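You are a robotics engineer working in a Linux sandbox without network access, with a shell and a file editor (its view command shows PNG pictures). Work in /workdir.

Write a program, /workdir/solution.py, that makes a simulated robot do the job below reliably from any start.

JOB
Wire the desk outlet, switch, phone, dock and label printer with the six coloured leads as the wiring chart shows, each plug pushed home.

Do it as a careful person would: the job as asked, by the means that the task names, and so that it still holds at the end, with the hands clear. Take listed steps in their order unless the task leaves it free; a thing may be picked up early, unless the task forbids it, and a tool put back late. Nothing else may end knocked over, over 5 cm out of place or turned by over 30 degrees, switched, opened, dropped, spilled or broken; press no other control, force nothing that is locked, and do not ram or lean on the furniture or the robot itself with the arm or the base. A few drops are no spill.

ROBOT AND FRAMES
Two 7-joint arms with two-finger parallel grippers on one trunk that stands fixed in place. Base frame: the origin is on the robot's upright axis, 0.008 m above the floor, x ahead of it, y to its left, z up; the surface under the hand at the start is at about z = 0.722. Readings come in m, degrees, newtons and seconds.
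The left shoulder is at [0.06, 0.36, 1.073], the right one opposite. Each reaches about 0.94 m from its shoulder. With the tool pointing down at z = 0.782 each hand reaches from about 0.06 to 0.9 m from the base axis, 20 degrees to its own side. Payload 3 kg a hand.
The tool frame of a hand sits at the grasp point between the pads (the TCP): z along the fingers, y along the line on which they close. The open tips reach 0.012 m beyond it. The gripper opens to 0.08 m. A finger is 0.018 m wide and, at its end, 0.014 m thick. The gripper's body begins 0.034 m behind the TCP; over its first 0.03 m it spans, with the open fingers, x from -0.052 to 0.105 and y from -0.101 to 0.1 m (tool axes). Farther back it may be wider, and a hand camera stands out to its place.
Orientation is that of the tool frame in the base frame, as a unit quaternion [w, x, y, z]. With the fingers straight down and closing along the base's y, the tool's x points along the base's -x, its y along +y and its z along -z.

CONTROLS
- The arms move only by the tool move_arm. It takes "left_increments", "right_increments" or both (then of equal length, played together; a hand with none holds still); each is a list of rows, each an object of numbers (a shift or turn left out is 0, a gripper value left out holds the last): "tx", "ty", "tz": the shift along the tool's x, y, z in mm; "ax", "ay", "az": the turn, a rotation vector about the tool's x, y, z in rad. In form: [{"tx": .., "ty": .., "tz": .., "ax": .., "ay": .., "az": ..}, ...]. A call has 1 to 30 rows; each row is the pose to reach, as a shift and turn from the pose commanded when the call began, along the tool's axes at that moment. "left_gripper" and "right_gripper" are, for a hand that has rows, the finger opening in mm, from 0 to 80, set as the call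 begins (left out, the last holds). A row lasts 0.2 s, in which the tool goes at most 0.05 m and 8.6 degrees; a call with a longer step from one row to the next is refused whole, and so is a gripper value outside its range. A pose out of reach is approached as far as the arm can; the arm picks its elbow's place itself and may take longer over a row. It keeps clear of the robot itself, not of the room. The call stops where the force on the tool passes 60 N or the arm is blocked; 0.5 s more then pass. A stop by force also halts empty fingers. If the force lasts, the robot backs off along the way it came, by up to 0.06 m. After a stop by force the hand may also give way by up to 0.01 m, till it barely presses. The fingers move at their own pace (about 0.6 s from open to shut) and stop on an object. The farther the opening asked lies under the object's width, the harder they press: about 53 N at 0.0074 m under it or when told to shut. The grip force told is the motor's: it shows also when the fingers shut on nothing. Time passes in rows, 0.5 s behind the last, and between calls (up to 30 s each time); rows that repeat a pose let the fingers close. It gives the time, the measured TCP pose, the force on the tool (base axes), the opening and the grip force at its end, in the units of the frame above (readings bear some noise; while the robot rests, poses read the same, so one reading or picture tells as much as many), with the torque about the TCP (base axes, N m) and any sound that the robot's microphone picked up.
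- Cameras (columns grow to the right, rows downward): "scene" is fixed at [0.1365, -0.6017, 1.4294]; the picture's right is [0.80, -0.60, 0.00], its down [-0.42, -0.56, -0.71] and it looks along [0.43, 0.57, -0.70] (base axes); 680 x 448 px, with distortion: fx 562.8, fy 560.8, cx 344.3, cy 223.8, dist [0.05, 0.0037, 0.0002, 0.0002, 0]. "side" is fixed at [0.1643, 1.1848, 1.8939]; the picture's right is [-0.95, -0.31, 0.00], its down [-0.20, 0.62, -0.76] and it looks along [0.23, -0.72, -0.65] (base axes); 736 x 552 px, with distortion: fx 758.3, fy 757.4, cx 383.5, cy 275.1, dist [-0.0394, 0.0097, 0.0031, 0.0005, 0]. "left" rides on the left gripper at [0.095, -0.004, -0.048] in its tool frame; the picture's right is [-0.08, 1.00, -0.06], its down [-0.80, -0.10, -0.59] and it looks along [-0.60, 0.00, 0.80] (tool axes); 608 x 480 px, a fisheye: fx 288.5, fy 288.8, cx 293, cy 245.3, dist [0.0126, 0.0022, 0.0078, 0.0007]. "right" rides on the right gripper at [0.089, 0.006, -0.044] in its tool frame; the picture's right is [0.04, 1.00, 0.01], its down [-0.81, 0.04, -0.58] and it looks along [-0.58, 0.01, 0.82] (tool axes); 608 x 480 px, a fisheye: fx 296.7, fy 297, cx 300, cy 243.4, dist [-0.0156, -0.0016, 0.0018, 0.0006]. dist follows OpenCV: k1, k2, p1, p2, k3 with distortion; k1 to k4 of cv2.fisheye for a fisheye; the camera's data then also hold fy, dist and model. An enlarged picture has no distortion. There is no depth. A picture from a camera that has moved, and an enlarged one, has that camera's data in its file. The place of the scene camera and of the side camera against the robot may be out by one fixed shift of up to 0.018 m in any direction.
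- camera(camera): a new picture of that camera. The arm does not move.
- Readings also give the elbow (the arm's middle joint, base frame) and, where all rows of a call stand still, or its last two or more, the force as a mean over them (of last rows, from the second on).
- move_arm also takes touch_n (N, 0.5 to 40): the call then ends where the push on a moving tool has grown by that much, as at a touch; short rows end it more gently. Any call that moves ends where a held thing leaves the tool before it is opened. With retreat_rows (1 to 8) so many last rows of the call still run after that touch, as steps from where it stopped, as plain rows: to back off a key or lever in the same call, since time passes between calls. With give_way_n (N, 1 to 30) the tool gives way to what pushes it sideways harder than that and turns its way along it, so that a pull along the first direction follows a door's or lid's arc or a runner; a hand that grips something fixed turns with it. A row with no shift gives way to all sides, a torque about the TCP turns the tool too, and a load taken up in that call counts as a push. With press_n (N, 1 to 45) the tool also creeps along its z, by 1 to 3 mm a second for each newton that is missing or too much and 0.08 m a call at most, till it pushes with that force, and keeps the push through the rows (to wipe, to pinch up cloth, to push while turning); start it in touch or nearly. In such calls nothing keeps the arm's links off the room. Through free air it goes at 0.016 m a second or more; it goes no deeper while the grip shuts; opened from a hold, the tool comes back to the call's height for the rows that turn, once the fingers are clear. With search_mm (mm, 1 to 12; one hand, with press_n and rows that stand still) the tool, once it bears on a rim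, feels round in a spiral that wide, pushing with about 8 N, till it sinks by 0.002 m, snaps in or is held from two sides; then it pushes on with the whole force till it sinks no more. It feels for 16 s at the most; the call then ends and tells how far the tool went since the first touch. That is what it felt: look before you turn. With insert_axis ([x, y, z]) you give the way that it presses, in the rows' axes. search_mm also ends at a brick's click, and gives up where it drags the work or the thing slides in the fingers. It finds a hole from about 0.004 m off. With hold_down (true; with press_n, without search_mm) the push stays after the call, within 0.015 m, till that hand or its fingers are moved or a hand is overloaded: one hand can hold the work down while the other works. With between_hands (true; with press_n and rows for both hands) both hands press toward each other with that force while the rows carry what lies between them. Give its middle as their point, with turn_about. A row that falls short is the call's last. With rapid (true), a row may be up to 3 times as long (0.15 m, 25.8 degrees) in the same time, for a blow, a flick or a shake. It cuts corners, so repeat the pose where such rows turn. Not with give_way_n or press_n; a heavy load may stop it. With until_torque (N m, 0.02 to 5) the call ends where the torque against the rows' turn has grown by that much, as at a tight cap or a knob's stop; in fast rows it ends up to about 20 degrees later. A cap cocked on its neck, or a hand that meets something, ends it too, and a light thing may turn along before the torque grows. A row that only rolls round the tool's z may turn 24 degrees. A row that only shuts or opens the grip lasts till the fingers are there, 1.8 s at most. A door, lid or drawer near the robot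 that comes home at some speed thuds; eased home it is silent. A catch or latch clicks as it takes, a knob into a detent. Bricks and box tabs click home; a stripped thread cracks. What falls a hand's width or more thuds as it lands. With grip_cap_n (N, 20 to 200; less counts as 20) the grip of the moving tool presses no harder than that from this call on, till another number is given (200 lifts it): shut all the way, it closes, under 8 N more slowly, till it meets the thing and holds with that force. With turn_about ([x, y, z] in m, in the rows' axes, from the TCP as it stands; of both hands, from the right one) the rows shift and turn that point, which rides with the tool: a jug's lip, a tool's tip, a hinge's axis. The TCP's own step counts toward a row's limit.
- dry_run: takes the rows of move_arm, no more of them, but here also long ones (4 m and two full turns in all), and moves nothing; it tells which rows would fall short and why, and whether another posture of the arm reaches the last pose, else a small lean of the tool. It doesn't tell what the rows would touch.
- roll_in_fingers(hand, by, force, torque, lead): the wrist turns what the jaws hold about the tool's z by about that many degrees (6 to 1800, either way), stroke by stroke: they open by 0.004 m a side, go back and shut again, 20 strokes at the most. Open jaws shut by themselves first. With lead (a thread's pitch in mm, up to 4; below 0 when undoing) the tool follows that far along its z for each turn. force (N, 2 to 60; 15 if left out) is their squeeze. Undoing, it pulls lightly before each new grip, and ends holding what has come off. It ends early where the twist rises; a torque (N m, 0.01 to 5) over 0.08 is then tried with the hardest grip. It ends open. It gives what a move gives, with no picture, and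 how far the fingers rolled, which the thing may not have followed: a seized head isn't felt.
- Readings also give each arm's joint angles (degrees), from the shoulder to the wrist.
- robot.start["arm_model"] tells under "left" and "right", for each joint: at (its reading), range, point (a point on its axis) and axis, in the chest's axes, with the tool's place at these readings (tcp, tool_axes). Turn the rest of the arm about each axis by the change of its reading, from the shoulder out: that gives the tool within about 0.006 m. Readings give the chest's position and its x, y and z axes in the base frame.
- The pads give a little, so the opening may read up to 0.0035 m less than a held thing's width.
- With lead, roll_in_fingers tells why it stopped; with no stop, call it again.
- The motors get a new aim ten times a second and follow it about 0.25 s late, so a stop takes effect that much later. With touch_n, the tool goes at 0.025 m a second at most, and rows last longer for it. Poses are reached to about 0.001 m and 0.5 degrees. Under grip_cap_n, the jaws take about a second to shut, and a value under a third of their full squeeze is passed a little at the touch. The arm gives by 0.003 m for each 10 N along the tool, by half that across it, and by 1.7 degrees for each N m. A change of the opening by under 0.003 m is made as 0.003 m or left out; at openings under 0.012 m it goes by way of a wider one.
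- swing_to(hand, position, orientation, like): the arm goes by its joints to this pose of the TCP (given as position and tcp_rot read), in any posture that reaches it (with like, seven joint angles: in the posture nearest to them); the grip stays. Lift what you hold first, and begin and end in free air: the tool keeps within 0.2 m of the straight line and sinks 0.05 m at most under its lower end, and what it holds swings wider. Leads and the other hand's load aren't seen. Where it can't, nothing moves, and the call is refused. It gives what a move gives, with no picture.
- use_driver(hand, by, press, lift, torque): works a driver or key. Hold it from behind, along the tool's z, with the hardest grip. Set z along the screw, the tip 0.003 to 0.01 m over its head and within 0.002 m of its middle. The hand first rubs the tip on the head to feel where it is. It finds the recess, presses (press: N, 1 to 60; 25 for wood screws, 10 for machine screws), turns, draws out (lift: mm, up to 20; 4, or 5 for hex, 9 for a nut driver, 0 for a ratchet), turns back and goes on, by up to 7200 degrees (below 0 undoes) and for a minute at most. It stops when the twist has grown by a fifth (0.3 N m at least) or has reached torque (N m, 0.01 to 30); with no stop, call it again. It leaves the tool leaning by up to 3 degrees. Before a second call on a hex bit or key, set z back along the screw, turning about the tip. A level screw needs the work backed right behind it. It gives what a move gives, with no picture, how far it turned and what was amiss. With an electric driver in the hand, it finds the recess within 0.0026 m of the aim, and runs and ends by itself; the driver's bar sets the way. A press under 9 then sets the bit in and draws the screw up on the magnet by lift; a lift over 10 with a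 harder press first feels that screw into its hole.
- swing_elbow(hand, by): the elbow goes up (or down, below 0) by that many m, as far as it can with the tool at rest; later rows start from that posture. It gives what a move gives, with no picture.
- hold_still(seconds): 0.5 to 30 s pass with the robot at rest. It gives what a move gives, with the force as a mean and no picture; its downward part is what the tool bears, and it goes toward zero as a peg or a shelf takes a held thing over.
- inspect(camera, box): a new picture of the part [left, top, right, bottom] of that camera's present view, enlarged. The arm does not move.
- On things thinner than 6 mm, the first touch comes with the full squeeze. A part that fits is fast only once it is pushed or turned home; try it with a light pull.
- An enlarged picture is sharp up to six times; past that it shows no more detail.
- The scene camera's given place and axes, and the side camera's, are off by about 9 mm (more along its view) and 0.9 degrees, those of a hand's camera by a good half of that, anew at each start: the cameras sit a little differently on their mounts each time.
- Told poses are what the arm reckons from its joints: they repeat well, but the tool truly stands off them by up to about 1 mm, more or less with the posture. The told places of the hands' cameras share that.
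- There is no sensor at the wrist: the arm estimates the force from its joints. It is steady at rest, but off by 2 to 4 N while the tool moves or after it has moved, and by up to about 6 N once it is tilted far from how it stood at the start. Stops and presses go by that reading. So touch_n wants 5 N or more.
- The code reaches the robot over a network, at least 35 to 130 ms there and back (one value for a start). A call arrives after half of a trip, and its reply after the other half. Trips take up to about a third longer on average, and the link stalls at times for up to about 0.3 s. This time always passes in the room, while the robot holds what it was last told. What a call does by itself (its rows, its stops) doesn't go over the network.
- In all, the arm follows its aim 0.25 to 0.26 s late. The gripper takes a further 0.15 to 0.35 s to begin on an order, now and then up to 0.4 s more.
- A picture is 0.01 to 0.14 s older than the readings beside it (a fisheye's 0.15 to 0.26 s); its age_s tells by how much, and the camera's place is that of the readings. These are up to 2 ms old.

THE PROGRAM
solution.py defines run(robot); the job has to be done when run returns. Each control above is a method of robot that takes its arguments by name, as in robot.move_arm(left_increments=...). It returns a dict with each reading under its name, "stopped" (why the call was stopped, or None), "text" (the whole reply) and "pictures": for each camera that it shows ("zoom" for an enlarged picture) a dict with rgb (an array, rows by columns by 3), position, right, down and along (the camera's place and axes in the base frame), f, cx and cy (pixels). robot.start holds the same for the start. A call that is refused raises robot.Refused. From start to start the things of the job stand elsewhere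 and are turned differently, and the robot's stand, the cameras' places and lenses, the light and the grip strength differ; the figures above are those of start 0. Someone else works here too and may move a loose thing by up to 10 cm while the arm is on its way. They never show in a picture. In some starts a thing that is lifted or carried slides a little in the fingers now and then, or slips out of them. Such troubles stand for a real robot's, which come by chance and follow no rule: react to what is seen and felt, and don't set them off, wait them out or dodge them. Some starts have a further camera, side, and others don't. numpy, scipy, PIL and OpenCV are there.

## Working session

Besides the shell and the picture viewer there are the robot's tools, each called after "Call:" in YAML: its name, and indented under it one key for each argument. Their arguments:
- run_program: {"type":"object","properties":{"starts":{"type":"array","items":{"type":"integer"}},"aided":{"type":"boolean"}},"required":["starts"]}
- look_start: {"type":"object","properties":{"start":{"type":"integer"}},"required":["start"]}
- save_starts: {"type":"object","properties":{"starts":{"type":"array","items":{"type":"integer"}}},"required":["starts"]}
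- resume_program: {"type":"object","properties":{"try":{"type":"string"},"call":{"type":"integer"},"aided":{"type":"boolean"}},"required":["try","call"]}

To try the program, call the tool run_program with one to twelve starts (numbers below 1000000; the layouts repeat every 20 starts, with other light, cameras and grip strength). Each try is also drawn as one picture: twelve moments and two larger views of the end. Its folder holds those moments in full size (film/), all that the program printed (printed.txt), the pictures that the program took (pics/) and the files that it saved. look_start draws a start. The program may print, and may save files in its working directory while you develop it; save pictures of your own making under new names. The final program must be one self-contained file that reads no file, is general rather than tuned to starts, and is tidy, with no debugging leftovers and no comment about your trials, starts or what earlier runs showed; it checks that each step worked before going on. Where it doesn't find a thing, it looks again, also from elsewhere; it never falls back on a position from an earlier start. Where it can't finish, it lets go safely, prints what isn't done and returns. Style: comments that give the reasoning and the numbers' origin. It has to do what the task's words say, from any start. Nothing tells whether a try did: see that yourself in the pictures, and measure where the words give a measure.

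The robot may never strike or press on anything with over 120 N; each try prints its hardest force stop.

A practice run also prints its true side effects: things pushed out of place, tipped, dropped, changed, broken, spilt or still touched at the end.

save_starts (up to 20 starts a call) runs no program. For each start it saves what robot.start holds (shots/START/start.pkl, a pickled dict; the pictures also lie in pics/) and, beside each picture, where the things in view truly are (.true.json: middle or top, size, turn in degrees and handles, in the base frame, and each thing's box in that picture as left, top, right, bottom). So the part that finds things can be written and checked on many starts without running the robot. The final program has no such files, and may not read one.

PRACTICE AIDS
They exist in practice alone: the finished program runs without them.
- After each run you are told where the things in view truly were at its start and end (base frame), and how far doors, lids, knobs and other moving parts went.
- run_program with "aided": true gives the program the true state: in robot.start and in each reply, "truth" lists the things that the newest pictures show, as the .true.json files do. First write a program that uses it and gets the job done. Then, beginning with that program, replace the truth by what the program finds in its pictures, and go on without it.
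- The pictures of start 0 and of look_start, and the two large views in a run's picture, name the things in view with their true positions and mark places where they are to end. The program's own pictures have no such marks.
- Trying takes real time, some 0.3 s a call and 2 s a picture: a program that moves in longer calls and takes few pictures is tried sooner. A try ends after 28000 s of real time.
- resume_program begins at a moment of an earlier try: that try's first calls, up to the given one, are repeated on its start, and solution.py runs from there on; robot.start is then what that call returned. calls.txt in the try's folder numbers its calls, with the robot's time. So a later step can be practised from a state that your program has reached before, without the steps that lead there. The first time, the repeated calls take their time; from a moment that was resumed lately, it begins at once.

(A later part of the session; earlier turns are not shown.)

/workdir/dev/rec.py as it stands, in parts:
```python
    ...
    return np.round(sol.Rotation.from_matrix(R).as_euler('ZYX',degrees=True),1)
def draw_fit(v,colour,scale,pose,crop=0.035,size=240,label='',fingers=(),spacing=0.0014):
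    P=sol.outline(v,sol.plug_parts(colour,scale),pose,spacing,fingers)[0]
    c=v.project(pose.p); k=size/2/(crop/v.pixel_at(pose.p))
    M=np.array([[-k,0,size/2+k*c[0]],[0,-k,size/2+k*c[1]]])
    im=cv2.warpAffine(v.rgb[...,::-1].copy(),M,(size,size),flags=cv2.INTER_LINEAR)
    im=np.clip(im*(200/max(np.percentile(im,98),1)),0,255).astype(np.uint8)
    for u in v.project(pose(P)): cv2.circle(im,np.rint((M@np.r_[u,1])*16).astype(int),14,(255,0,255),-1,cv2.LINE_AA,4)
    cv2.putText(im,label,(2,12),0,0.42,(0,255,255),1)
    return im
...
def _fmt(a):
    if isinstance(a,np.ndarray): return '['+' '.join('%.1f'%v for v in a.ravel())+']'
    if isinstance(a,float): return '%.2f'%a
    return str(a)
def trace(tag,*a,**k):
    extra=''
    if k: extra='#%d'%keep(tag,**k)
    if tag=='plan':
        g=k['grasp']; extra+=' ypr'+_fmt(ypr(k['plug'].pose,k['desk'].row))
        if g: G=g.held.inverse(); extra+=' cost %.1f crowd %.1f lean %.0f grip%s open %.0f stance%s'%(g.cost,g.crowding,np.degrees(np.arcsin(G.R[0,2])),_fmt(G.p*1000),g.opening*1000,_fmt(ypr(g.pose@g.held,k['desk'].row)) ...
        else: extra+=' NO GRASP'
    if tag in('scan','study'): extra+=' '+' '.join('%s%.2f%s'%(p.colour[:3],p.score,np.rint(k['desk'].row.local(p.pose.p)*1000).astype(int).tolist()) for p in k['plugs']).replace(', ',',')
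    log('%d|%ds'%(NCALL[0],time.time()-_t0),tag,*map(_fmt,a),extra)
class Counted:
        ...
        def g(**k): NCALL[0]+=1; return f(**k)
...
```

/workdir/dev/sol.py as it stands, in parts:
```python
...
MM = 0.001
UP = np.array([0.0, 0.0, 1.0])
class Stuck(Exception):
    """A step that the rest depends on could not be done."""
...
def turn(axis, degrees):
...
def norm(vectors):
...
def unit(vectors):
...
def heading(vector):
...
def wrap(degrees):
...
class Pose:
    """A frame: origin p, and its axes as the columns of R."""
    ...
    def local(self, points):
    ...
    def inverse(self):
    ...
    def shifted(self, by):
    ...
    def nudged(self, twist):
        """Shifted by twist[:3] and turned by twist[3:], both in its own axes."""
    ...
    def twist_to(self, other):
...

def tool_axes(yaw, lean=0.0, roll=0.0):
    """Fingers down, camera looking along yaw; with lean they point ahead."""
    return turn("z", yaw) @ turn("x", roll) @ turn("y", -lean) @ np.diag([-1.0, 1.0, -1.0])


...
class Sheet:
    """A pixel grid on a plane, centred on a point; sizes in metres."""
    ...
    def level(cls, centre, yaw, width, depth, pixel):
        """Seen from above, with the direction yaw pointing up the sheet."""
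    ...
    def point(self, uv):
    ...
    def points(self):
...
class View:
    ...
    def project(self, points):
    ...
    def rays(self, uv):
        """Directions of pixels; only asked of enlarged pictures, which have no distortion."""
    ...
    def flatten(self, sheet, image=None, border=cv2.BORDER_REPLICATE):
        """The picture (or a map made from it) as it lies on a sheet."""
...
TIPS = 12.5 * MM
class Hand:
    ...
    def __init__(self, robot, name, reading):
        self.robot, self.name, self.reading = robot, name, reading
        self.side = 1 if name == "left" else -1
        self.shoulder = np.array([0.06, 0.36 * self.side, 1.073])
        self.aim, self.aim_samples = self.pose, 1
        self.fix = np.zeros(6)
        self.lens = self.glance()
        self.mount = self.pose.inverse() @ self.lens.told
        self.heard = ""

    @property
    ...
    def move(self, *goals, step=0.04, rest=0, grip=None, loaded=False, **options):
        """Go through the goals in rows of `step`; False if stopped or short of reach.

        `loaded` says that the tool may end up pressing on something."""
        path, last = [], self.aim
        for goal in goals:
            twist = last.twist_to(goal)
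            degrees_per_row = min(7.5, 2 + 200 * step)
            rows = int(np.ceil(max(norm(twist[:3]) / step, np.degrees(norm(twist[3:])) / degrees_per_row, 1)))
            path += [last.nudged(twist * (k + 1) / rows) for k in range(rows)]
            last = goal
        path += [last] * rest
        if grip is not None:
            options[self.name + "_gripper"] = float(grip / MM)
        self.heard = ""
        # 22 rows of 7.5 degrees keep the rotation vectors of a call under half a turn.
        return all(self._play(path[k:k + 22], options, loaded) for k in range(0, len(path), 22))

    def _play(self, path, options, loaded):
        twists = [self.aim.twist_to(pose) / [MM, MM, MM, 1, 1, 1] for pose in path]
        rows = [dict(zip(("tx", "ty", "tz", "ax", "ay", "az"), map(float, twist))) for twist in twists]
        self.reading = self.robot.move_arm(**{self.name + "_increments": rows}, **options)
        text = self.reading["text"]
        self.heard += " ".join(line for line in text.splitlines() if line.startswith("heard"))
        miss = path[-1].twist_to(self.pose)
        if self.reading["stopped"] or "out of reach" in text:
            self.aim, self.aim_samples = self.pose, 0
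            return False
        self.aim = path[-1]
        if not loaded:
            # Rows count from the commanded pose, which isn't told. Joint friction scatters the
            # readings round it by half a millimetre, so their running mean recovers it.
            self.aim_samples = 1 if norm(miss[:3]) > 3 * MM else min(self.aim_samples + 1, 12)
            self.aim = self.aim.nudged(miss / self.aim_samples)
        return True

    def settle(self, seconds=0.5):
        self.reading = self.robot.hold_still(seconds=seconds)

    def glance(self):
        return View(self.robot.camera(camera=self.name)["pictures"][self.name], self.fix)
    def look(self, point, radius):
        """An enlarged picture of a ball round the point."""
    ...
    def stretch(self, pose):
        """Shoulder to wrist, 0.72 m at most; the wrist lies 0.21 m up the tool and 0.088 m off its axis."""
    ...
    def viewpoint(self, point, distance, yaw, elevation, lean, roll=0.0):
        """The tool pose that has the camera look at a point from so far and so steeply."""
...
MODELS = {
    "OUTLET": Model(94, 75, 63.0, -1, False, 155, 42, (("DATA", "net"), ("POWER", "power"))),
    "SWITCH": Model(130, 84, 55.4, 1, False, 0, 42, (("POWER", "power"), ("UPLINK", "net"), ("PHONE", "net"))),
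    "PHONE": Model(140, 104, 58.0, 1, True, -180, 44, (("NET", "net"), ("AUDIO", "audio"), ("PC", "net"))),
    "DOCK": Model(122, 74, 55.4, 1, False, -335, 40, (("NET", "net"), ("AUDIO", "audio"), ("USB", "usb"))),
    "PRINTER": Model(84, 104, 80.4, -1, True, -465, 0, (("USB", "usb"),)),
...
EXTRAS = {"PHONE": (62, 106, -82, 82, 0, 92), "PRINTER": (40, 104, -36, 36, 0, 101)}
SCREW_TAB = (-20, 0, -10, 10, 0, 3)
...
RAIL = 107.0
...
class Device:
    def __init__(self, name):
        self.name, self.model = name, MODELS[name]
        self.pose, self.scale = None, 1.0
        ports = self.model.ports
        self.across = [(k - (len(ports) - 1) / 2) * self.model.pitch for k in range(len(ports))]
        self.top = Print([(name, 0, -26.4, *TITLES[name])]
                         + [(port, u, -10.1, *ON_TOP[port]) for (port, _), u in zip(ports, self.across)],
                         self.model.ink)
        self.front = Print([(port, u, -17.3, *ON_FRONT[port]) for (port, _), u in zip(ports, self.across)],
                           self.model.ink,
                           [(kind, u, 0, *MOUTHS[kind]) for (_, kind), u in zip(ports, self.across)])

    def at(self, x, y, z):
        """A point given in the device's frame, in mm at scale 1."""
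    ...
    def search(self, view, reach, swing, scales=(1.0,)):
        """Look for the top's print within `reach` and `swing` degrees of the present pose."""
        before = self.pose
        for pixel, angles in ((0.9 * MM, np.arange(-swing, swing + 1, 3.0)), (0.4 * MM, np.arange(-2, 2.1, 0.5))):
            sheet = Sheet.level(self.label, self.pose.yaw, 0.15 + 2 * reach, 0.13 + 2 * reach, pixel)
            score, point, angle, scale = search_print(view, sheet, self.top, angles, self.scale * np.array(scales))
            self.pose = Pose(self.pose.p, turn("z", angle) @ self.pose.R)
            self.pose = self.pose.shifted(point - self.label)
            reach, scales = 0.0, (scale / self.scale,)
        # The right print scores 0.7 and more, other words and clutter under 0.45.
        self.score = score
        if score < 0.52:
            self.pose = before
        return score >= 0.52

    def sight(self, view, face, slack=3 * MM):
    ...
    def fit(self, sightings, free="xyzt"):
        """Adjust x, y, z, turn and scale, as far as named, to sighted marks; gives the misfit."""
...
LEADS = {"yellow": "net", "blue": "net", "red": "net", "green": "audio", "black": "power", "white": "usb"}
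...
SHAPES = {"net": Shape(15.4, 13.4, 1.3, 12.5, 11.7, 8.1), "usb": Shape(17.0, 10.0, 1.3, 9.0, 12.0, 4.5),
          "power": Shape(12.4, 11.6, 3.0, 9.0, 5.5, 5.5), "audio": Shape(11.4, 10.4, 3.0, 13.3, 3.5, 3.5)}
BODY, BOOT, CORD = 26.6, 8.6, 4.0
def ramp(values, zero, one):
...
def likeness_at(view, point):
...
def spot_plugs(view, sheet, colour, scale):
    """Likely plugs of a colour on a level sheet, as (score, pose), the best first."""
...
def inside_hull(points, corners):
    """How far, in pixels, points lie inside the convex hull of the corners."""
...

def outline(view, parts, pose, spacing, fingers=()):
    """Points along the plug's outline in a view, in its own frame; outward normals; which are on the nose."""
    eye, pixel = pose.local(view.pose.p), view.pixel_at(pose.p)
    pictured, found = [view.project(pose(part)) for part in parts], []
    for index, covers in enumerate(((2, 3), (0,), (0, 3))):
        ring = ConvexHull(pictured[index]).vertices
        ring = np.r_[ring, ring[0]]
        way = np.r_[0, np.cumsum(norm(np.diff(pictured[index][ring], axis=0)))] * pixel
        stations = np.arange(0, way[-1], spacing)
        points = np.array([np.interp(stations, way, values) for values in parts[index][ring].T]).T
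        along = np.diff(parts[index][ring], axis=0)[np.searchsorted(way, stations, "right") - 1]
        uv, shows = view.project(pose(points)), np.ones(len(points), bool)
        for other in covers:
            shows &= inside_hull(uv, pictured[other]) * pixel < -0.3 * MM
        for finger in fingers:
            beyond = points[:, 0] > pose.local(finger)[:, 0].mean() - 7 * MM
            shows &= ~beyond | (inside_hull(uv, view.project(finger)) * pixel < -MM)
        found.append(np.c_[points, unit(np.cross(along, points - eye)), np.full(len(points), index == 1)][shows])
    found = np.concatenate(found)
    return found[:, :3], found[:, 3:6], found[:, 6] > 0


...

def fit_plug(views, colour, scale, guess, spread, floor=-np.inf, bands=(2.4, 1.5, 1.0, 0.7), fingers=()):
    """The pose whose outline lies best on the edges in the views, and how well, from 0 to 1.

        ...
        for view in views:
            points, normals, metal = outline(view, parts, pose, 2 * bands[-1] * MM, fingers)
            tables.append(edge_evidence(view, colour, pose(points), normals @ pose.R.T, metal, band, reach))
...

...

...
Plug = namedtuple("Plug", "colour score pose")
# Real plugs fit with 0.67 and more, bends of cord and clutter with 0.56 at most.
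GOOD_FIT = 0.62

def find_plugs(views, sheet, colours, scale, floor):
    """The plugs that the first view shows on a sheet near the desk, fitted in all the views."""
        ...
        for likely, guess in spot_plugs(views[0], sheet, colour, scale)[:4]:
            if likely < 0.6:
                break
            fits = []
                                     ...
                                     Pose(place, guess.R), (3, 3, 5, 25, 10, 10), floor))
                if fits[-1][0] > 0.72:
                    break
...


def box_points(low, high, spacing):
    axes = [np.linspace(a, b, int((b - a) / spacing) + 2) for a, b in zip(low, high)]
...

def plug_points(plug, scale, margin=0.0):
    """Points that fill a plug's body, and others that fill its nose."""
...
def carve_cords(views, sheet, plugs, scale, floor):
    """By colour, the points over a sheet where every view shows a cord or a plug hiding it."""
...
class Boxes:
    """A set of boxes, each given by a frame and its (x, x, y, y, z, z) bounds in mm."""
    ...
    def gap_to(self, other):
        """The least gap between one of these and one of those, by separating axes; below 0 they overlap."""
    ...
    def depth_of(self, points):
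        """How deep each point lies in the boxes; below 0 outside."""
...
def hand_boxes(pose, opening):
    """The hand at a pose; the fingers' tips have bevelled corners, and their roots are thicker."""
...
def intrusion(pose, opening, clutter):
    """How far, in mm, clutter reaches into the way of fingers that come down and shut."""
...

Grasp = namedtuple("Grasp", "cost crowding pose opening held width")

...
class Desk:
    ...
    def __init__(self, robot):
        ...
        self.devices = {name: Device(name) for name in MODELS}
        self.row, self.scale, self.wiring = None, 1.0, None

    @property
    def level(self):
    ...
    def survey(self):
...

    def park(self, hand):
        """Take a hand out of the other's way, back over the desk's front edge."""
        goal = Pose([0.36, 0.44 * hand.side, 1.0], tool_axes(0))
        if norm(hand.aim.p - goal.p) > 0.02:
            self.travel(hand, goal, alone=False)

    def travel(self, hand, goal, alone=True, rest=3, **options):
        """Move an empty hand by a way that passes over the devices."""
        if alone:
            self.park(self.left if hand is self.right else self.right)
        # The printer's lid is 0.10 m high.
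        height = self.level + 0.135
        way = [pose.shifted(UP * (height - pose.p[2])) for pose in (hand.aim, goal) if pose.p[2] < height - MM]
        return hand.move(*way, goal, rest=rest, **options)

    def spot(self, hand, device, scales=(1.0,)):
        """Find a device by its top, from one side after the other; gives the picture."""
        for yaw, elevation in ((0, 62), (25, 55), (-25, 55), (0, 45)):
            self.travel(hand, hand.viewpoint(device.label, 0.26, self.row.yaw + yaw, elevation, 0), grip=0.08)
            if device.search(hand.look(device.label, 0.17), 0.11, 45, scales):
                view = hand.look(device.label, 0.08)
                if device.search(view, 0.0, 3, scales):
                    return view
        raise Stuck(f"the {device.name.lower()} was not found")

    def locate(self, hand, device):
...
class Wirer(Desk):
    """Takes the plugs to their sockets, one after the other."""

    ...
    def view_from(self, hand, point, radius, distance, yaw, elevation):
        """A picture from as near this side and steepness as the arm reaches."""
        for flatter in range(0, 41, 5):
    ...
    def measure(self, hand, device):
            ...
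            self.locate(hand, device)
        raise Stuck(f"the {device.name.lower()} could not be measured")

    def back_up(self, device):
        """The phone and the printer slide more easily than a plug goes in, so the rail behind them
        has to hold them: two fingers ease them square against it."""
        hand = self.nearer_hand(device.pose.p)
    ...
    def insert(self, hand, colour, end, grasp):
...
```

```bash
cd /workdir && python3 - <<'E'
import re
s=open('src/a_base.py').read()
s=s.replace('''def tool_axes(''','''def nearest_on(path, pose):
    """The pose on a path that is nearest to this one, a radian counting as 0.1 m."""
    weights, spots = np.repeat([1, 0.1], 3), []
    for start, end in zip(path, path[1:]):
        way, off = start.twist_to(end) * weights, start.twist_to(pose) * weights
        spots.append(start.nudged(way / weights * np.clip(way @ off / (way @ way + 1e-12), 0, 1)))
    return min(spots, key=lambda spot: norm(spot.twist_to(pose) * weights))


def tool_axes(''',1)
s=s.replace('''        if self.reading["stopped"] or "out of reach" in text:
            self.aim, self.aim_samples = self.pose, 0
            return False
        self.aim = path[-1]
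''','''        if "on the row's line" in text:
            self.aim, self.aim_samples = nearest_on([self.aim, *path], self.pose), 1
            return False
        if self.reading["stopped"] or "out of reach" in text:
            self.aim, self.aim_samples = self.pose, 0
            return False
        self.aim = path[-1]
''')
s=s.replace('''        self.heard = ""
        # 22 rows''','''        # 22 rows''')
s=s.replace('''        self.heard = ""
''','''        self.snaps = 0
''')
s=s.replace('''        self.heard += " ".join(line for line in text.splitlines() if line.startswith("heard"))
''','''        self.snaps += any(line.startswith("heard") and "snap" in line for line in text.splitlines())
''')
s=s.replace('''    def settle(self, seconds=0.5):
        self.reading = self.robot.hold_still(seconds=seconds)

''','')
open('src/a_base.py','w').write(s)

s=open('src/b_devices.py').read()
s=s.replace("        self.score = score\n","")
s=s.replace("        self.pose, self.scale = None, 1.0\n","        self.pose, self.scale, self.seen_by, self.backed_at = None, 1.0, None, None\n")
open('src/b_devices.py','w').write(s)

s=open('src/d_plugs.py').read()
s=s.replace("def outline(view, parts, pose, spacing, fingers=()):","def outline(view, parts, pose, spacing, nose=True):")
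s=s.replace('''        uv, shows = view.project(pose(points)), np.ones(len(points), bool)
''','''        uv, shows = view.project(pose(points)), np.full(len(points), nose or index != 1)
''')
s=s.replace('''        for finger in fingers:
            beyond = points[:, 0] > pose.local(finger)[:, 0].mean() - 7 * MM
            shows &= ~beyond | (inside_hull(uv, view.project(finger)) * pixel < -MM)
''','')
s=s.replace("bands=(2.4, 1.5, 1.0, 0.7), fingers=()):","bands=(2.4, 1.5, 1.0, 0.7), nose=True):").replace("2 * bands[-1] * MM, fingers)","2 * bands[-1] * MM, nose)")
s=s.replace('''# Real plugs fit with 0.67 and more, bends of cord and clutter with 0.56 at most.
GOOD_FIT = 0.62''','''# In three views real plugs fit with 0.6 to 0.8, bends of cord and clutter with 0.4 at most.
GOOD_FIT = 0.5''').replace("if fits[-1][0] > 0.72:","if fits[-1][0] > 0.66:").replace("if likely < 0.6:","if likely < 0.52:")
s=s.replace('''def box_points(''','''def guess_plugs(view, sheet, colour, scale):
    """What may be plugs on a sheet, by one view: real ones score 0.58 and more, others seldom 0.5."""
    fits = [fit_plug([view], colour, scale, guess, (3, 3, 0.1, 15, 3, 10), bands=(2.4, 1.5, 1.0))
            for likely, guess in spot_plugs(view, sheet, colour, scale)[:7] if likely > 0.52]
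    return [Plug(colour, score, pose) for score, pose in fits if score > 0.45]


def box_points(''')
s+='''

def follow_cord(points, start):
    """Poses 4 mm apart along a cord, from a pose whose x points along it."""
    way = [start]
    while len(way) < 120:
        x, y, z = way[-1].local(points).T
        # Keeping the direction finds the way through crossings and across hidden stretches.
        onward = (x > 2 * MM) & (x < 25 * MM) & (np.hypot(y, z / 1.5) < 2.5 * MM + 0.35 * x)
        if onward.sum() < 5:
            break
        spot = points[onward & (x < np.sort(x[onward])[4] + 4 * MM)].mean(0)
        ahead = unit(1.5 * way[-1].ahead + unit(spot - way[-1].p))
        way.append(Pose(spot, turn("z", heading(ahead)) @ turn("y", -np.degrees(np.arcsin(ahead[2])))))
    return way
'''
open('src/d_plugs.py','w').write(s)

s=open('src/g_grasp.py').read()
a=s.index('Grasp = namedtuple')
s=s[:a]+'''Grasp = namedtuple("Grasp", "cost crowding pose opening")


def upright(plug, scale):
    """The plug's pose with the roll nearest to level that its socket takes, and its width and height so."""
    shape = SHAPES[LEADS[plug.colour]]
    rolls = (0, 90, 180, 270) if shape.nose_width == shape.nose_height else (0, 180)
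    roll = max(rolls, key=lambda angle: (plug.pose.R @ turn("x", angle))[2, 2])
    return plug.pose @ Pose(R=turn("x", roll)), *np.roll(shape[:2], roll // 90) * scale * MM


def cheapest(hand, options, solids, clutter):
    """Of (cost, tool pose, opening), cheapest first, the best that the hand reaches and has room for."""
    best = None
    for cost, tool, opening in options:
        if best and cost >= best.cost:
            break
        crowding = intrusion(tool, opening, clutter)
        # The wrist turns 166 degrees either way from the arm's direction.
        if ((not best or cost + 1.5 * crowding < best.cost) and hand.stretch(tool) < 0.71
                and abs(wrap(heading(-tool.ahead) - heading(tool.p - hand.shoulder))) < 150
                and hand_boxes(tool, opening).gap_to(solids) > 0.7 * MM
                and hand_boxes(tool @ Pose([0, 0, -0.02]), opening).gap_to(solids) > 0.7 * MM):
            best = Grasp(cost + 1.5 * crowding, crowding, tool, opening)
    return best


def plan_grasp(hand, plug, scale, seat, solids, clutter):
    """The best grasp of a plug with which the hand is clear both here and with the plug in its seat.

    Shutting fingers turn a plug into line with them, so they may stand somewhat askew to it."""
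    pose, width, height = upright(plug, scale)
    yaw, pitch, lying = Rotation.from_matrix(pose.R).as_euler("ZYX", degrees=True)
    holds = []
    for lean, back, short in itertools.product((-10, 0, 8, 15, 22, 30), (-1, 3, 6, 10), (1.3, 3, 4.7, 6.5)):
        # The finger tips end `short` of the plug's underside.
        grip = Pose([-back * MM, 0, TIPS + (short + abs(lean) / 15) * MM - height / 2], tool_axes(0, lean))
        if hand_boxes(seat @ grip, width + 8 * MM).gap_to(solids) > MM and hand.stretch(seat @ grip) < 0.7:
            cost = abs(lean - 8) / 20 + (back - 4) ** 2 / 40 + 8 * (short * MM / height) ** 2
            holds.append((cost + max(hand.stretch(seat @ grip) - 0.65, 0) * 40, grip))
    stances = [(abs(askew) / 12 + abs(roll - lying) / 10 + abs(roll) / 40 + 0.3 * (roll != 0) + (6 - room) / 6,
                Pose(pose.p, turn("z", yaw + askew) @ turn("y", pitch) @ turn("x", roll)),
                width + (2 * room + abs(askew) / 3.5 + abs(roll - lying) / 6) * MM)
               for askew, roll, room in itertools.product((0, -12, 12, -25, 25), (0, lying / 2, lying), (6, 4, 2.5))
               if abs(roll - lying) < 20]
    pairs = sorted(itertools.product(holds, stances), key=lambda pair: pair[0][0] + pair[1][0])
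    return cheapest(hand, ((cost + more, stance @ grip, opening) for (cost, grip), (more, stance, opening) in pairs),
                    solids, clutter)


def plan_pinch(hand, cord, floor, solids, clutter):
    """The best grasp of a cord, given as poses from its plug on: the nearer the plug the better."""
    own = cKDTree([spot.p for spot in cord]).query(clutter)[0] < 4.5 * MM
    options = [(index / 8 + abs(askew) / 25 + about / 180 + (14 - opening) / 10,
                Pose([*spot.p[:2], max(spot.p[2] - 6 * MM, floor + MM) + TIPS], tool_axes(spot.yaw + 180 + about + askew)),
                (opening + abs(askew) / 3) * MM)
               for index, spot in enumerate(cord)
               for askew, about, opening in itertools.product((0, -20, 20, -40, 40), (0, 180), (14, 10))]
    return cheapest(hand, sorted(options, key=lambda option: option[0]), solids, clutter[~own])


def as_gripped(tool, pose):
    """A plug's pose in the tool's frame once the pads have turned it into line and centred it."""
    held = tool.inverse() @ pose
    ahead, between = unit(held.ahead * [1, 0, 1]), held.local([0, 0, 0])[0]
    return Pose((held.p + between * held.ahead) * [1, 0, 1] - between * ahead,
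                np.array([ahead, [0, 1, 0], np.cross(ahead, [0, 1, 0])]).T)


def fit_held(view, tool, colour, scale, held):
    """The score and the pose, in the tool's frame, of the plug between the fingers.

    One view from behind tells a shift along the plug, or a tilt, less well than the grasp itself
    did. So these are believed only where they fit clearly better, as after a slip."""
    snug = fit_plug([view], colour, scale, tool @ held, (0.3, 1, 1, 5, 0.5, 0.3), bands=(1.0, 0.6, 0.35, 0.25))
    slipped = max((fit_plug([view], colour, scale, tool @ held @ Pose([shift * MM, 0, 0]), (3, 1.5, 3, 6, 8, 0.3),
                            bands=(1.6, 1.0, 0.6, 0.35, 0.25)) for shift in (-5, 0, 5)), key=lambda fit: fit[0])
    trace("fits", *(a for fit in (snug, slipped) for a in (fit[0], (tool @ held).twist_to(fit[1]) * np.repeat([1000, 57.3], 3))))
    score, pose = slipped if slipped[0] > snug[0] + 0.12 else snug
    return score, tool.inverse() @ pose
'''
open('src/g_grasp.py','w').write(s)
E
cat > src/n_wiring.py <<'E'


# ------------------------------------------------------------------ watching the work

class Watcher(Desk):
    """Keeps track of the devices, of what is in their sockets and of the loose plugs.

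    An `end` is a lead's socket, as (device name, port index)."""

    def __init__(self, robot):
        super().__init__(robot)
        # For each end that has its plug in it, how far that stands out.
        self.gaps = {}
        self.littered = np.zeros((0, 3))

    @property
    def colours(self):
        return {end: colour for colour, ends in self.wiring.items() for end in ends}

    def is_home(self, end):
        """A plug that hasn't passed its detent stands out by 2.5 mm and more."""
        return self.gaps.get(end, np.inf) < 1.2 * MM

    def seat(self, end, gap=0.0):
        """The pose of a plug in this socket."""
        return self.devices[end[0]].socket(end[1]) @ Pose([-BODY / 2 * self.scale * MM - gap, 0, 0])

    def seated(self, but=None):
        return [Plug(self.colours[end], 1.0, self.seat(end, gap)) for end, gap in self.gaps.items() if end != but]

    def solids(self, but=None):
        """What the hand must not meet: desk, devices, what stands on them or holds them, seated plugs."""
        boxes = [(self.row, (-600, 400, -1000, 700, -50, 0))]
        for device in self.devices.values():
            width, depth, height = np.array(device.model[:3]) * self.scale
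            boxes.append((device.pose, (0, depth, -width / 2, width / 2, 0, height)))
            boxes.append((device.pose, np.array(EXTRAS.get(device.name, SCREW_TAB)) * self.scale))
        return Boxes(boxes + [(plug.pose, (-18, 13, -8, 8, -7, 7)) for plug in self.seated(but)])

    def nearer_hand(self, *points):
        axes = tool_axes(self.row.yaw, 8)
        return min(self.hands, key=lambda hand: max(hand.stretch(Pose(point, axes)) for point in points))

    def view_from(self, hand, point, radius, distance, yaw, elevation):
        """A picture from as near this side and steepness as the arm reaches."""
        for flatter in range(0, 41, 5):
            pose = hand.viewpoint(point, distance, self.row.yaw + yaw, elevation - flatter * elevation / 80,
                                  min(72 - elevation, 5) + flatter)
            if hand.stretch(pose) < 0.69:
                break
        self.travel(hand, pose, grip=0.08)
        return hand.look(point, radius)

    def measure(self, hand, device):
        """A device's pose as this hand sees it from close by, and what is in its sockets."""
        for _ in range(3):
            front = device.at(0, 0, 42)
            views = [self.view_from(hand, front, 0.088, 0.19, wrap(device.pose.yaw - self.row.yaw) + yaw, 50)
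                     for yaw in (-25, 25)]
            if device.search(views[0], 0.02, 9):
                sightings = [device.sight(view, face) for view in views for face in (device.top, device.front)]
                if all(marks for _, _, marks in sightings[::2]) and device.fit(sightings) < 0.6 * MM:
                    break
            device.pose = Pose([*device.pose.p[:2], self.level], device.pose.R)
            self.locate(hand, device)
        else:
            raise Stuck(f"the {device.name.lower()} could not be measured")
        device.seen_by = hand
        found = []
        for end in [end for end in self.colours if end[0] == device.name]:
            score, pose = max((fit_plug(views, self.colours[end], self.scale, self.seat(end, gap * MM),
                                        (2.5, 0.5, 0.8, 3, 3, 2), bands=(1.5, 1.0, 0.6), nose=False) for gap in (0, 4, 8)),
                              key=lambda fit: fit[0])
            off = self.seat(end).local(pose.p)
            self.gaps.pop(end, None)
            if score > GOOD_FIT and norm(off[1:]) < 4 * MM:
                self.gaps[end] = -off[0]
            found += [end[1], score, off / MM]
        trace("measure", device.name, hand.name, self.row.local(device.pose.p) / MM, wrap(device.pose.yaw - self.row.yaw), *found, views=views, desk=self, name=device.name)

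    def overview(self):
        """By colour, what look like loose plugs from above, the likeliest first."""
        plugs = {colour: [] for end, colour in self.colours.items() if end not in self.gaps}
        littered, views = [], []
        # The leads lie within 0.42 m to either side of the row's middle.
        for y in sorted((0.14, -0.14, -0.42), reverse=self.active is self.left):
            middle = self.row([-0.14, y, 7 * MM])
            view = self.view_from(self.nearer_hand(middle), middle, 0.19, 0.33, 0, 84)
            sheet = Sheet.level(middle, self.row.yaw, 0.36, 0.32, 1.25 * MM)
            for colour in plugs:
                plugs[colour] += [plug for plug in guess_plugs(view, sheet, colour, self.scale) if not any(
                    norm(np.cross(other.pose.p - view.pose.p, unit(plug.pose.p - view.pose.p))) < 9 * MM
                    for other in self.seated())]
            maps = likeness_at(view, middle)
            cords = np.max([maps.get(colour + " cord", maps[colour]) for colour in LEADS], 0)
            littered.append(sheet.points()[view.flatten(sheet, cords, cv2.BORDER_CONSTANT) > 0.6])
            views.append(view)
        self.littered, solids = np.concatenate(littered), self.solids()
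        for colour, found in plugs.items():
            plugs[colour] = []
            for plug in sorted(found, key=lambda plug: -plug.score):
                if (solids.depth_of(plug.pose.p[None]) < 0
                        and all(norm(plug.pose.p - other.pose.p) > 11 * MM for other in plugs[colour])):
                    plugs[colour].append(plug)
        trace("scan", views=views, plugs=[plug for found in plugs.values() for plug in found[:3]], desk=self)
        return plugs

    def study(self, hand, point):
        """The loose plugs and all cords round a point, from three close views."""
        views = [self.view_from(hand, point, 0.08, 0.23, yaw, elevation) for yaw, elevation in ((-50, 54), (0, 84), (50, 54))]
        views.insert(0, views.pop(1))
        middle, seated, solids = np.r_[point[:2], self.level + 7 * MM], self.seated(), self.solids()
        plugs = find_plugs(views, Sheet.level(middle, self.row.yaw, 0.19, 0.19, 1.25 * MM), LEADS, self.scale, self.level)
        plugs = [plug for plug in plugs if solids.depth_of(plug.pose.p[None]) < 0]
        cords = carve_cords(views, Sheet.level(middle, self.row.yaw, 0.14, 0.14, MM), plugs + seated, self.scale, self.level)
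        cords = {colour: points[solids.depth_of(points + 2 * MM * UP) < -3 * MM] for colour, points in cords.items()}
        trace("study", views=views, plugs=plugs, cords=cords, point=point, desk=self)
        return plugs, cords

    def clutter(self, plugs, cords):
        return np.concatenate([*cords.values(), *(part for plug in plugs for part in plug_points(plug, self.scale))])

    def free_place(self, end):
        """The pose for a plug on the emptiest patch of desk before a socket."""
        across = self.row.local(self.seat(end).p)[1]
        places = box_points([-0.19, max(across - 0.1, -0.5), 7 * MM], [-0.09, min(across + 0.1, 0.2), 7 * MM], 0.01)
        room = cKDTree(np.r_[self.littered, [[9, 9, 9]]]).query(self.row(places), 6)[0][:, -1]
        return self.row @ Pose(places[np.argmax(np.minimum(room, 0.035) - 0.1 * abs(places[:, 1] - across))])


# ------------------------------------------------------------------ the wiring

class Wirer(Watcher):
    """Takes the plugs to their sockets, one after the other."""

    def __init__(self, robot):
        super().__init__(robot)
        # The plugs, as they lay, with which something has gone wrong.
        self.setbacks = []

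    def back_up(self, device):
        """The phone and the printer slide more easily than a plug goes in, so the rail behind them
        has to hold them: two fingers ease them square against it. True if that had to be done."""
        if not device.model.loose or device.backed_at and np.all(
                abs(device.backed_at.twist_to(device.pose)[[0, 5]]) < [3 * MM, np.radians(2)]):
            return False
        hand = self.nearer_hand(device.pose.p)
        # The finger tips stay above plugs that may be in the sockets.
        fingers = Pose([-13 * MM, 0, max(device.model.height * self.scale * MM - 12 * MM, 54 * MM)], tool_axes(0, 15))
        # The phone belongs between switch and dock, the printer beyond the dock.
        beside = (("DOCK", 1), ("SWITCH", -1)) if device.name == "PHONE" else (("DOCK", -1.5), ("DOCK", -1))
        slot = [self.row.local(self.devices[name].at(0, side * (MODELS[name].width + device.model.width + 8) / 2, 0))[1]
                for name, side in beside]
        self.measure(hand, device)
        for _ in range(6):
            before = device.pose
            across = np.clip(self.row.local(device.at(device.model.depth / 2, 0, 0))[1], *slot)
            square = self.row @ Pose([(RAIL - device.model.depth) * self.scale * MM, across, 0])
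            if self.travel(hand, before @ Pose([-8 * MM, 0, 0]) @ fingers, grip=device.model.width * 0.55 * MM):
                free = hand.move(square @ fingers, square @ Pose([15 * MM, 0, 0]) @ fingers, step=2.5 * MM, touch_n=15, loaded=True)
                trace("pushed", device.name, free, hand.force)
                device.pose = Pose([*(hand.pose @ fingers.inverse()).p[:2], before.p[2]], turn("z", heading(-hand.pose.ahead)))
                hand.move(hand.aim.shifted(-0.01 * device.pose.ahead), step=0.01)
            self.measure(hand, device)
            left_over = device.pose.twist_to(square)
            if abs(left_over[0]) < 4 * MM and abs(left_over[5]) < np.radians(1.5) or norm(device.pose.p - before.p) < MM:
                break
        device.backed_at = device.pose
        return True

    # -------------------------------------------------------------- handling

    def take(self, hand, grasp, width):
        """Go down from over a grasp and shut; True if something of this width is in the fingers."""
        if not hand.move(grasp.pose, step=4 * MM, rest=2, touch_n=9):
            trace("touched", hand.pose.local(grasp.pose.p) / MM, hand.force)
            if norm(hand.pose.p - grasp.pose.p) > 4 * MM:
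                self.let_go(hand, grasp.opening)
                return False
            hand.move(hand.aim @ Pose([0, 0, -MM]))
        hand.move(rest=3, grip=0.0, loaded=True)
        trace("gripped", hand.opening / MM, width / MM, hand.force)
        # The pads give by about 1 mm; a cord caught beside a plug adds 3 mm.
        if abs(hand.opening + MM - width) > (1.4 * MM if width > 2 * CORD * MM else 3 * MM):
            self.let_go(hand, grasp.opening)
            return False
        return True

    def let_go(self, hand, opening):
        hand.move(rest=3, grip=opening, loaded=True)
        hand.move(hand.aim @ Pose([0, 0, -0.045]), step=0.01)

    def pick(self, hand, plug, grasp):
        """The plug's pose in the tool's frame, or None if it isn't in the fingers."""
        if not self.travel(hand, grasp.pose @ Pose([0, 0, -0.04]), grip=grasp.opening):
            return None
        pose, width, _ = upright(plug, self.scale)
        view = hand.look(pose.p, 0.04)
        score, now = fit_plug([view], plug.colour, self.scale, plug.pose, (2, 2, 0.3, 2, 1, 4))
        moved = pose.local(now.p)
        trace("hover", score, moved / MM, views=[view], plugs=[plug._replace(pose=now, score=score)], desk=self)
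        if score < 0.4 or abs(moved[0]) > 4 * MM or abs(moved[1]) > 3 * MM:
            return None
        if not self.take(hand, grasp._replace(pose=grasp.pose.shifted(pose.R[:, 1] * moved[1])), width):
            return None
        return as_gripped(hand.pose, pose)

    def carry(self, hand, goal, *first):
        """Take what is held over the other plugs and clear of the devices to a pose."""
        solids, start = self.solids(), (hand.aim, *first)[-1] @ Pose([0, 0, -0.02])
        for height in self.level + np.arange(0.06, 0.14, 0.01):
            high = [pose.shifted(UP * max(height - pose.p[2], 0)) for pose in (start, goal)]
            twist = high[0].twist_to(high[1])
            if all(hand_boxes(high[0].nudged(twist * part), 0.04).gap_to(solids) > 6 * MM for part in np.linspace(0, 1, 20)):
                break
        arrived = hand.move(*first, start, *high, goal, step=5 * MM, rest=3, touch_n=12)
        trace("carried", arrived, hand.force, hand.opening / MM, hand.reading["stopped"])
        return arrived

    def put_down(self, hand, held, end):
        """Lay what is held on a free patch of the desk."""
        if hand.opening > MM:
            back = hand.aim.shifted(-0.02 * self.row.ahead)
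            if not self.carry(hand, self.free_place(end) @ held.inverse(), back):
                hand.move(Pose([*hand.aim.p[:2], self.level + 0.02], hand.aim.R), step=4 * MM, touch_n=8)
        self.let_go(hand, hand.opening + 10 * MM)

    def draw_out(self, hand, plug, end, plugs, cords):
        """Pull a plug that the fingers can't get at into the open by its cord."""
        clutter, solids = self.clutter(plugs, cords), self.solids()
        cord = follow_cord(cords[plug.colour], plug.pose @ Pose([-(BODY / 2 + BOOT + 2) * self.scale * MM, 0, 0], turn("z", 180)))
        pinch = plan_pinch(hand, cord, self.level, solids, clutter)
        if not pinch or pinch.crowding > 1.5:
            plugs, cords = self.study(hand, cord[-1]([0.03, 0, 0]))
            cord += follow_cord(cords[plug.colour], cord[-1])[1:]
            pinch = plan_pinch(hand, cord[:-3] or cord, self.level, solids, np.r_[clutter, self.clutter(plugs, cords)])
        trace("pinch", len(cord), pinch and (pinch.cost, pinch.crowding), cord=cord, pinch=pinch)
        if (pinch and self.travel(hand, pinch.pose @ Pose([0, 0, -0.04]), grip=pinch.opening)
                and self.take(hand, pinch, (CORD + 1) * MM)):
            spot = min(cord, key=lambda spot: norm((spot.p - pinch.pose.p)[:2]))
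            away = unit(unit(spot.ahead * [1, 1, 0]) - self.row.ahead)
            hand.move(hand.aim.shifted(0.03 * away + 6 * MM * UP), step=4 * MM, touch_n=10)
            along = heading(-hand.aim.ahead * np.sign(hand.aim.ahead @ spot.ahead))
            lead = Pose(pinch.pose([0, 0, 4 * MM]), turn("z", along)) @ Pose([min(norm(spot.p - plug.pose.p), 0.06), 0, 0])
            self.put_down(hand, pinch.pose.inverse() @ lead, end)

    # -------------------------------------------------------------- plugging in

    def present(self, hand, colour, held, end, *first):
        """Bring the held plug's nose before its socket; gives its pose in the hand and its seat as seen there."""
        device, seat = self.devices[end[0]], self.seat(end)
        nose = SHAPES[LEADS[colour]].nose * self.scale * MM
        # Low enough for the camera to look over the plug at the whole mouth.
        eye, gap = held.local(hand.mount.p), nose + 22 * MM
        drop = min((eye[2] - 7 * MM) / (BODY / 2 * MM - eye[0]) * gap - 15 * MM, 0)
        if not self.carry(hand, seat @ Pose([-gap, 0, drop]) @ held.inverse(), *first):
            return None
        view = hand.look(hand.pose(held([0.01, 0, 0.004])), 0.028)
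        score, seen = fit_held(view, hand.pose, colour, self.scale, held)
        trace("held", score, views=[view], plugs=[Plug(colour, score, hand.pose @ seen)], desk=self, tool=hand.pose, held=held)
        held = seen
        mouth = device.sight(view, device.front)[2].get(len(device.across) + end[1])
        if mouth is not None:
            socket = device.socket(end[1])
            eye, ray = socket.local(view.pose.p), view.rays(mouth) @ socket.R
            seat = seat @ Pose((eye - ray * eye[0] / ray[0]) * [0, 1, 0.5])
            trace("mouth", (eye - ray * eye[0] / ray[0]) / MM)
        if score < 0.3 or hand_boxes(seat @ held.inverse(), hand.opening).gap_to(self.solids(end)) < -MM:
            return None
        # The joints' friction leaves the hand half a millimetre off its aim, which is trimmed on the way.
        trim = np.zeros(3)
        for gap in nose + np.array([9, 5, 2]) * MM:
            if not hand.move(seat @ Pose(trim - [gap, 0, 0]) @ held.inverse(), step=2.5 * MM, rest=3, touch_n=10):
                break
            trim -= 0.8 * seat.local((hand.pose @ held)([BODY / 2 * MM + nose, 0, 0])) * [0, 1, 1]
        return (held, seat) if seat.local((hand.pose @ held).p)[0] > -nose - 6 * MM else None

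    def push_home(self, hand, colour, held, seat):
        """Push the plug in; True if it is far enough in to be let go."""
        nose, snaps = SHAPES[LEADS[colour]].nose * self.scale * MM, hand.snaps

        def gap():
            return -seat.local((hand.pose @ held).p)[0]

        def push(newtons):
            # The arm gives by 0.3 mm for each newton.
            way = gap() + (0.3 * newtons + 5) * MM
            free = hand.move(hand.aim.shifted(way * seat.ahead), step=MM, touch_n=newtons, loaded=True)
            trace("push", newtons, free, seat.local((hand.pose @ held).p) / MM, (hand.pose.p - hand.aim.p) @ seat.R / MM, hand.force @ seat.R, hand.snaps - snaps)

        def feel(newtons):
            hand.move(rest=5, press_n=newtons, search_mm=4, insert_axis=list(seat.ahead @ hand.aim.R), loaded=True)
            hand.aim, hand.aim_samples = hand.pose, 0
            trace("search", newtons, seat.local((hand.pose @ held).p) / MM, hand.force @ seat.R, hand.snaps - snaps, hand.reading["stopped"])

        # A nose that has found the mouth slides half way in under 10 N; the detent takes up to 30 N.
        push(10)
        if gap() > nose - 4 * MM:
            feel(20)
            if gap() > nose - 2 * MM:
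                return False
        for newtons in (28, 40):
            # Following the socket's sideways pull keeps the nose from binding.
            hand.move(Pose(hand.pose.p, hand.aim.R), loaded=True)
            push(newtons)
            if hand.snaps > snaps or gap() < MM:
                return True
        if gap() > 2.5 * MM:
            feel(44)
        return gap() < nose / 2

    def plug_in(self, hand, plug, end, grasp, covered):
        """Take a plug to its socket and push it home, or else lay it down again."""
        held = self.pick(hand, plug, grasp)
        if not held:
            return
        # A cord that lies over the nose would be carried along, so the plug first backs out from under it.
        first = [hand.aim.shifted(-0.025 * (hand.aim @ held).ahead * [1, 1, 0] + 3 * MM * UP)] if covered else []
        ready = (held, self.seat(end)) if end in self.gaps else self.present(hand, plug.colour, held, end, *first)
        if ready and self.push_home(hand, plug.colour, *ready):
            view = hand.look(hand.pose(held([0.01, 0, 0.004])), 0.028)
            trace("pushed", views=[view], plugs=[Plug(plug.colour, 0, hand.pose @ ready[0])], desk=self, tool=hand.pose, held=ready[0])
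            self.let_go(hand, hand.opening + 9 * MM)
        else:
            self.put_down(hand, held, end)
        self.measure(hand, self.devices[end[0]])

    # -------------------------------------------------------------- the order of work

    def troubles(self, plug):
        return sum(other.colour == plug.colour and norm((other.pose.p - plug.pose.p)[:2]) < 0.015 for other in self.setbacks)

    def choices(self, found):
        """(cost, plug, end) for what could be done next."""
        for end in self.gaps:
            if not self.is_home(end):
                plug = Plug(self.colours[end], 1.0, self.seat(end, self.gaps[end]))
                yield 4 * self.troubles(plug) - 5, plug, end
        loose = {}
        for colour, plugs in found.items():
            ends = [end for end in self.wiring[colour] if end not in self.gaps]
            loose[colour] = ends, sorted(plugs, key=lambda plug: 0.05 * self.troubles(plug) - plug.score)[:len(ends)]
        for ends, plugs in loose.values():
            if len(plugs) == 2:
                # The lead's left plug goes to its left socket, or the cord would be twisted.
                left = np.cross(UP, plugs[0].pose.ahead + plugs[1].pose.ahead + self.row.ahead)
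                plugs = sorted(plugs, key=lambda plug: -plug.pose.p @ left)
            for side, plug, end in zip((1, -1), plugs, ends):
                seat = self.seat(end)
                cost = 4 * self.troubles(plug) + 40 * max(0.62 - plug.score, 0) + len(ends) + 4 * (len(ends) - len(plugs))
                for other in (other for _, others in loose.values() for other in others if other is not plug):
                    x, y, _ = seat.local(other.pose.p)
                    # A plug that lies before the socket would end under this one or its cord.
                    cost += 4 * ramp(x, -0.16, -0.06) * ramp(abs(y), 0.05, 0.025)
                    # Of a lead's two plugs that one goes first which needn't pass the other.
                    cost += 5 * (other.colour == plug.colour) * ramp(side * y, -0.03, 0.01)
                yield cost + 3 * norm(plug.pose.p - seat.p), plug, end

    def attempt(self, rough, end):
        """Deal with one plug; False if nothing was touched, so that the overview still holds."""
        device, troubles = self.devices[end[0]], self.troubles(rough)
        hand = self.nearer_hand(rough.pose.p, self.seat(end).p)
        if device.seen_by is not hand or device.model.loose or end in self.gaps:
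            self.measure(hand, device)
        if self.back_up(device) or self.is_home(end):
            return True
        self.setbacks.append(rough)
        plugs, cords = self.study(hand, rough.pose.p)
        mine = [plug for plug in plugs if plug.colour == rough.colour and norm((plug.pose.p - rough.pose.p)[:2]) < 0.02]
        if end in self.gaps:
            mine = [rough._replace(pose=self.seat(end, self.gaps[end]))]
        if not mine:
            return rough.score > 0.62
        plug = min(mine, key=lambda plug: norm(plug.pose.p - rough.pose.p))
        clutter = self.clutter([other for other in plugs if other is not plug], cords)
        x, y, z = upright(plug, self.scale)[0].local(clutter).T
        covered = np.sum((x > 0) & (x < 0.028) & (abs(y) < 0.01) & (z > 5 * MM)) > 20
        clutter = clutter[(np.hypot(y, z) > 6 * MM) & (np.hypot(x, y) < 0.05)]
        grasp = plan_grasp(hand, plug, self.scale, self.seat(end), self.solids(end), clutter)
        trace("plan", plug.colour, end, hand.name, self.row.local(plug.pose.p) / MM, covered, plug=plug, grasp=grasp, clutter=clutter, desk=self)
        # Fingers nudge aside what is a little in their way; a worse place may clear as other leads go.
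        if grasp and (end in self.gaps or grasp.crowding < (2, 3.5, 1, -1)[troubles % 4]):
            self.plug_in(hand, plug, end, grasp, covered)
        elif troubles and end not in self.gaps:
            self.draw_out(hand, plug, end, plugs, cords)
        else:
            return False
        return True

    def wire(self):
        for device in self.devices.values():
            self.back_up(device)
        found = None
        for _ in range(60):
            if all(map(self.is_home, self.colours)):
                for device in self.devices.values():
                    self.measure(self.nearer_hand(device.pose.p), device)
                if all(map(self.is_home, self.colours)):
                    return
            found = found or self.overview()
            choices = list(self.choices(found))
            if not choices:
                raise Stuck("a plug was not found")
            cost, plug, end = min(choices, key=lambda choice: choice[0])
            trace("CHOSE", plug.colour, end, cost)
            if self.attempt(plug, end):
                found = None
            trace("RESULT", plug.colour, end, self.is_home(end))


def trace(*args, **kept):
    pass
E
python3 - <<'E'
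s=open('/workdir/src/m_survey.py').read()
s=s.replace('''        self.row, self.scale, self.wiring = None, 1.0, None
''','''        self.row, self.scale, self.wiring, self.active = None, 1.0, None, self.left
''')
a=s.index('    def park(self'); b=s.index('    def spot(self')
s=s[:a]+'''    def park(self, hand):
        """Take a hand out of the other's way, back over the desk's front edge."""
        goal = Pose([0.36, 0.44 * hand.side, 1.0], tool_axes(0))
        if norm(hand.aim.p - goal.p) > 0.02:
            hand.move(self.raised(hand.aim), goal, rest=1)

    def raised(self, pose):
        """High enough for the fingers to pass over the printer's lid, which is 0.10 m high."""
        return pose.shifted(UP * max(self.level + 0.135 - pose.p[2], 0))

    def travel(self, hand, goal, grip):
        """Move an empty hand by a way that passes over the devices, and feel its way down from there."""
        self.park(self.left if hand is self.right else self.right)
        self.active, over = hand, self.raised(goal)
        way = [self.raised(hand.aim), over]
        if abs(wrap(way[0].yaw - over.yaw)) > 120:
            way.insert(1, Pose(way[0].p, tool_axes(0)))
        # Down among the devices the fingers mustn't open.
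        if way[0].p[2] > hand.aim.p[2] + 0.03:
            hand.move(way.pop(0))
        if over.p[2] < goal.p[2] + 0.01:
            return hand.move(*way[:-1], goal, rest=3, grip=grip)
        return hand.move(*way, grip=grip) and hand.move(goal, step=5 * MM, rest=3, touch_n=10)

'''+s[b:]
open('/workdir/src/m_survey.py','w').write(s)
s=open('/workdir/dev/rec.py').read()
s=s.replace("label='',fingers=(),spacing","label='',nose=True,spacing").replace("pose,spacing,fingers)","pose,spacing,nose)")
s=s.replace("if g: G=g.held.inverse();","if g: H=sol.as_gripped(g.pose,sol.upright(k['plug'],1)[0]); G=H.inverse();").replace("g.pose@g.held","g.pose@H")
s=s.replace("if isinstance(a,float): return","if isinstance(a,tuple) and a and isinstance(a[0],float): return _fmt(np.array(a))\n    if isinstance(a,float): return")
open('/workdir/dev/rec.py','w').write(s)
E
cat > dev/m_all.py <<'E'
def run(robot):
    sol.trace=rec.trace
    w=Wirer(Counted(robot))
    try:
        w.survey(); rec.trace('survey',w.scale,desk=w)
        w.wire()
    except Stuck as e: print('STUCK',e)
    rec.trace('end',desk=w)
    for h in w.hands: w.park(h)
    print('home',sum(map(w.is_home,w.colours)),'attempts',len(w.setbacks))
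E
dev/build.sh dev/m_all.py; python3 -m pyflakes dev/sol.py 2>&1 | tail -5; python3 --version
```

```text
python3.13: No module named pyflakes
Python 3.13.15
```

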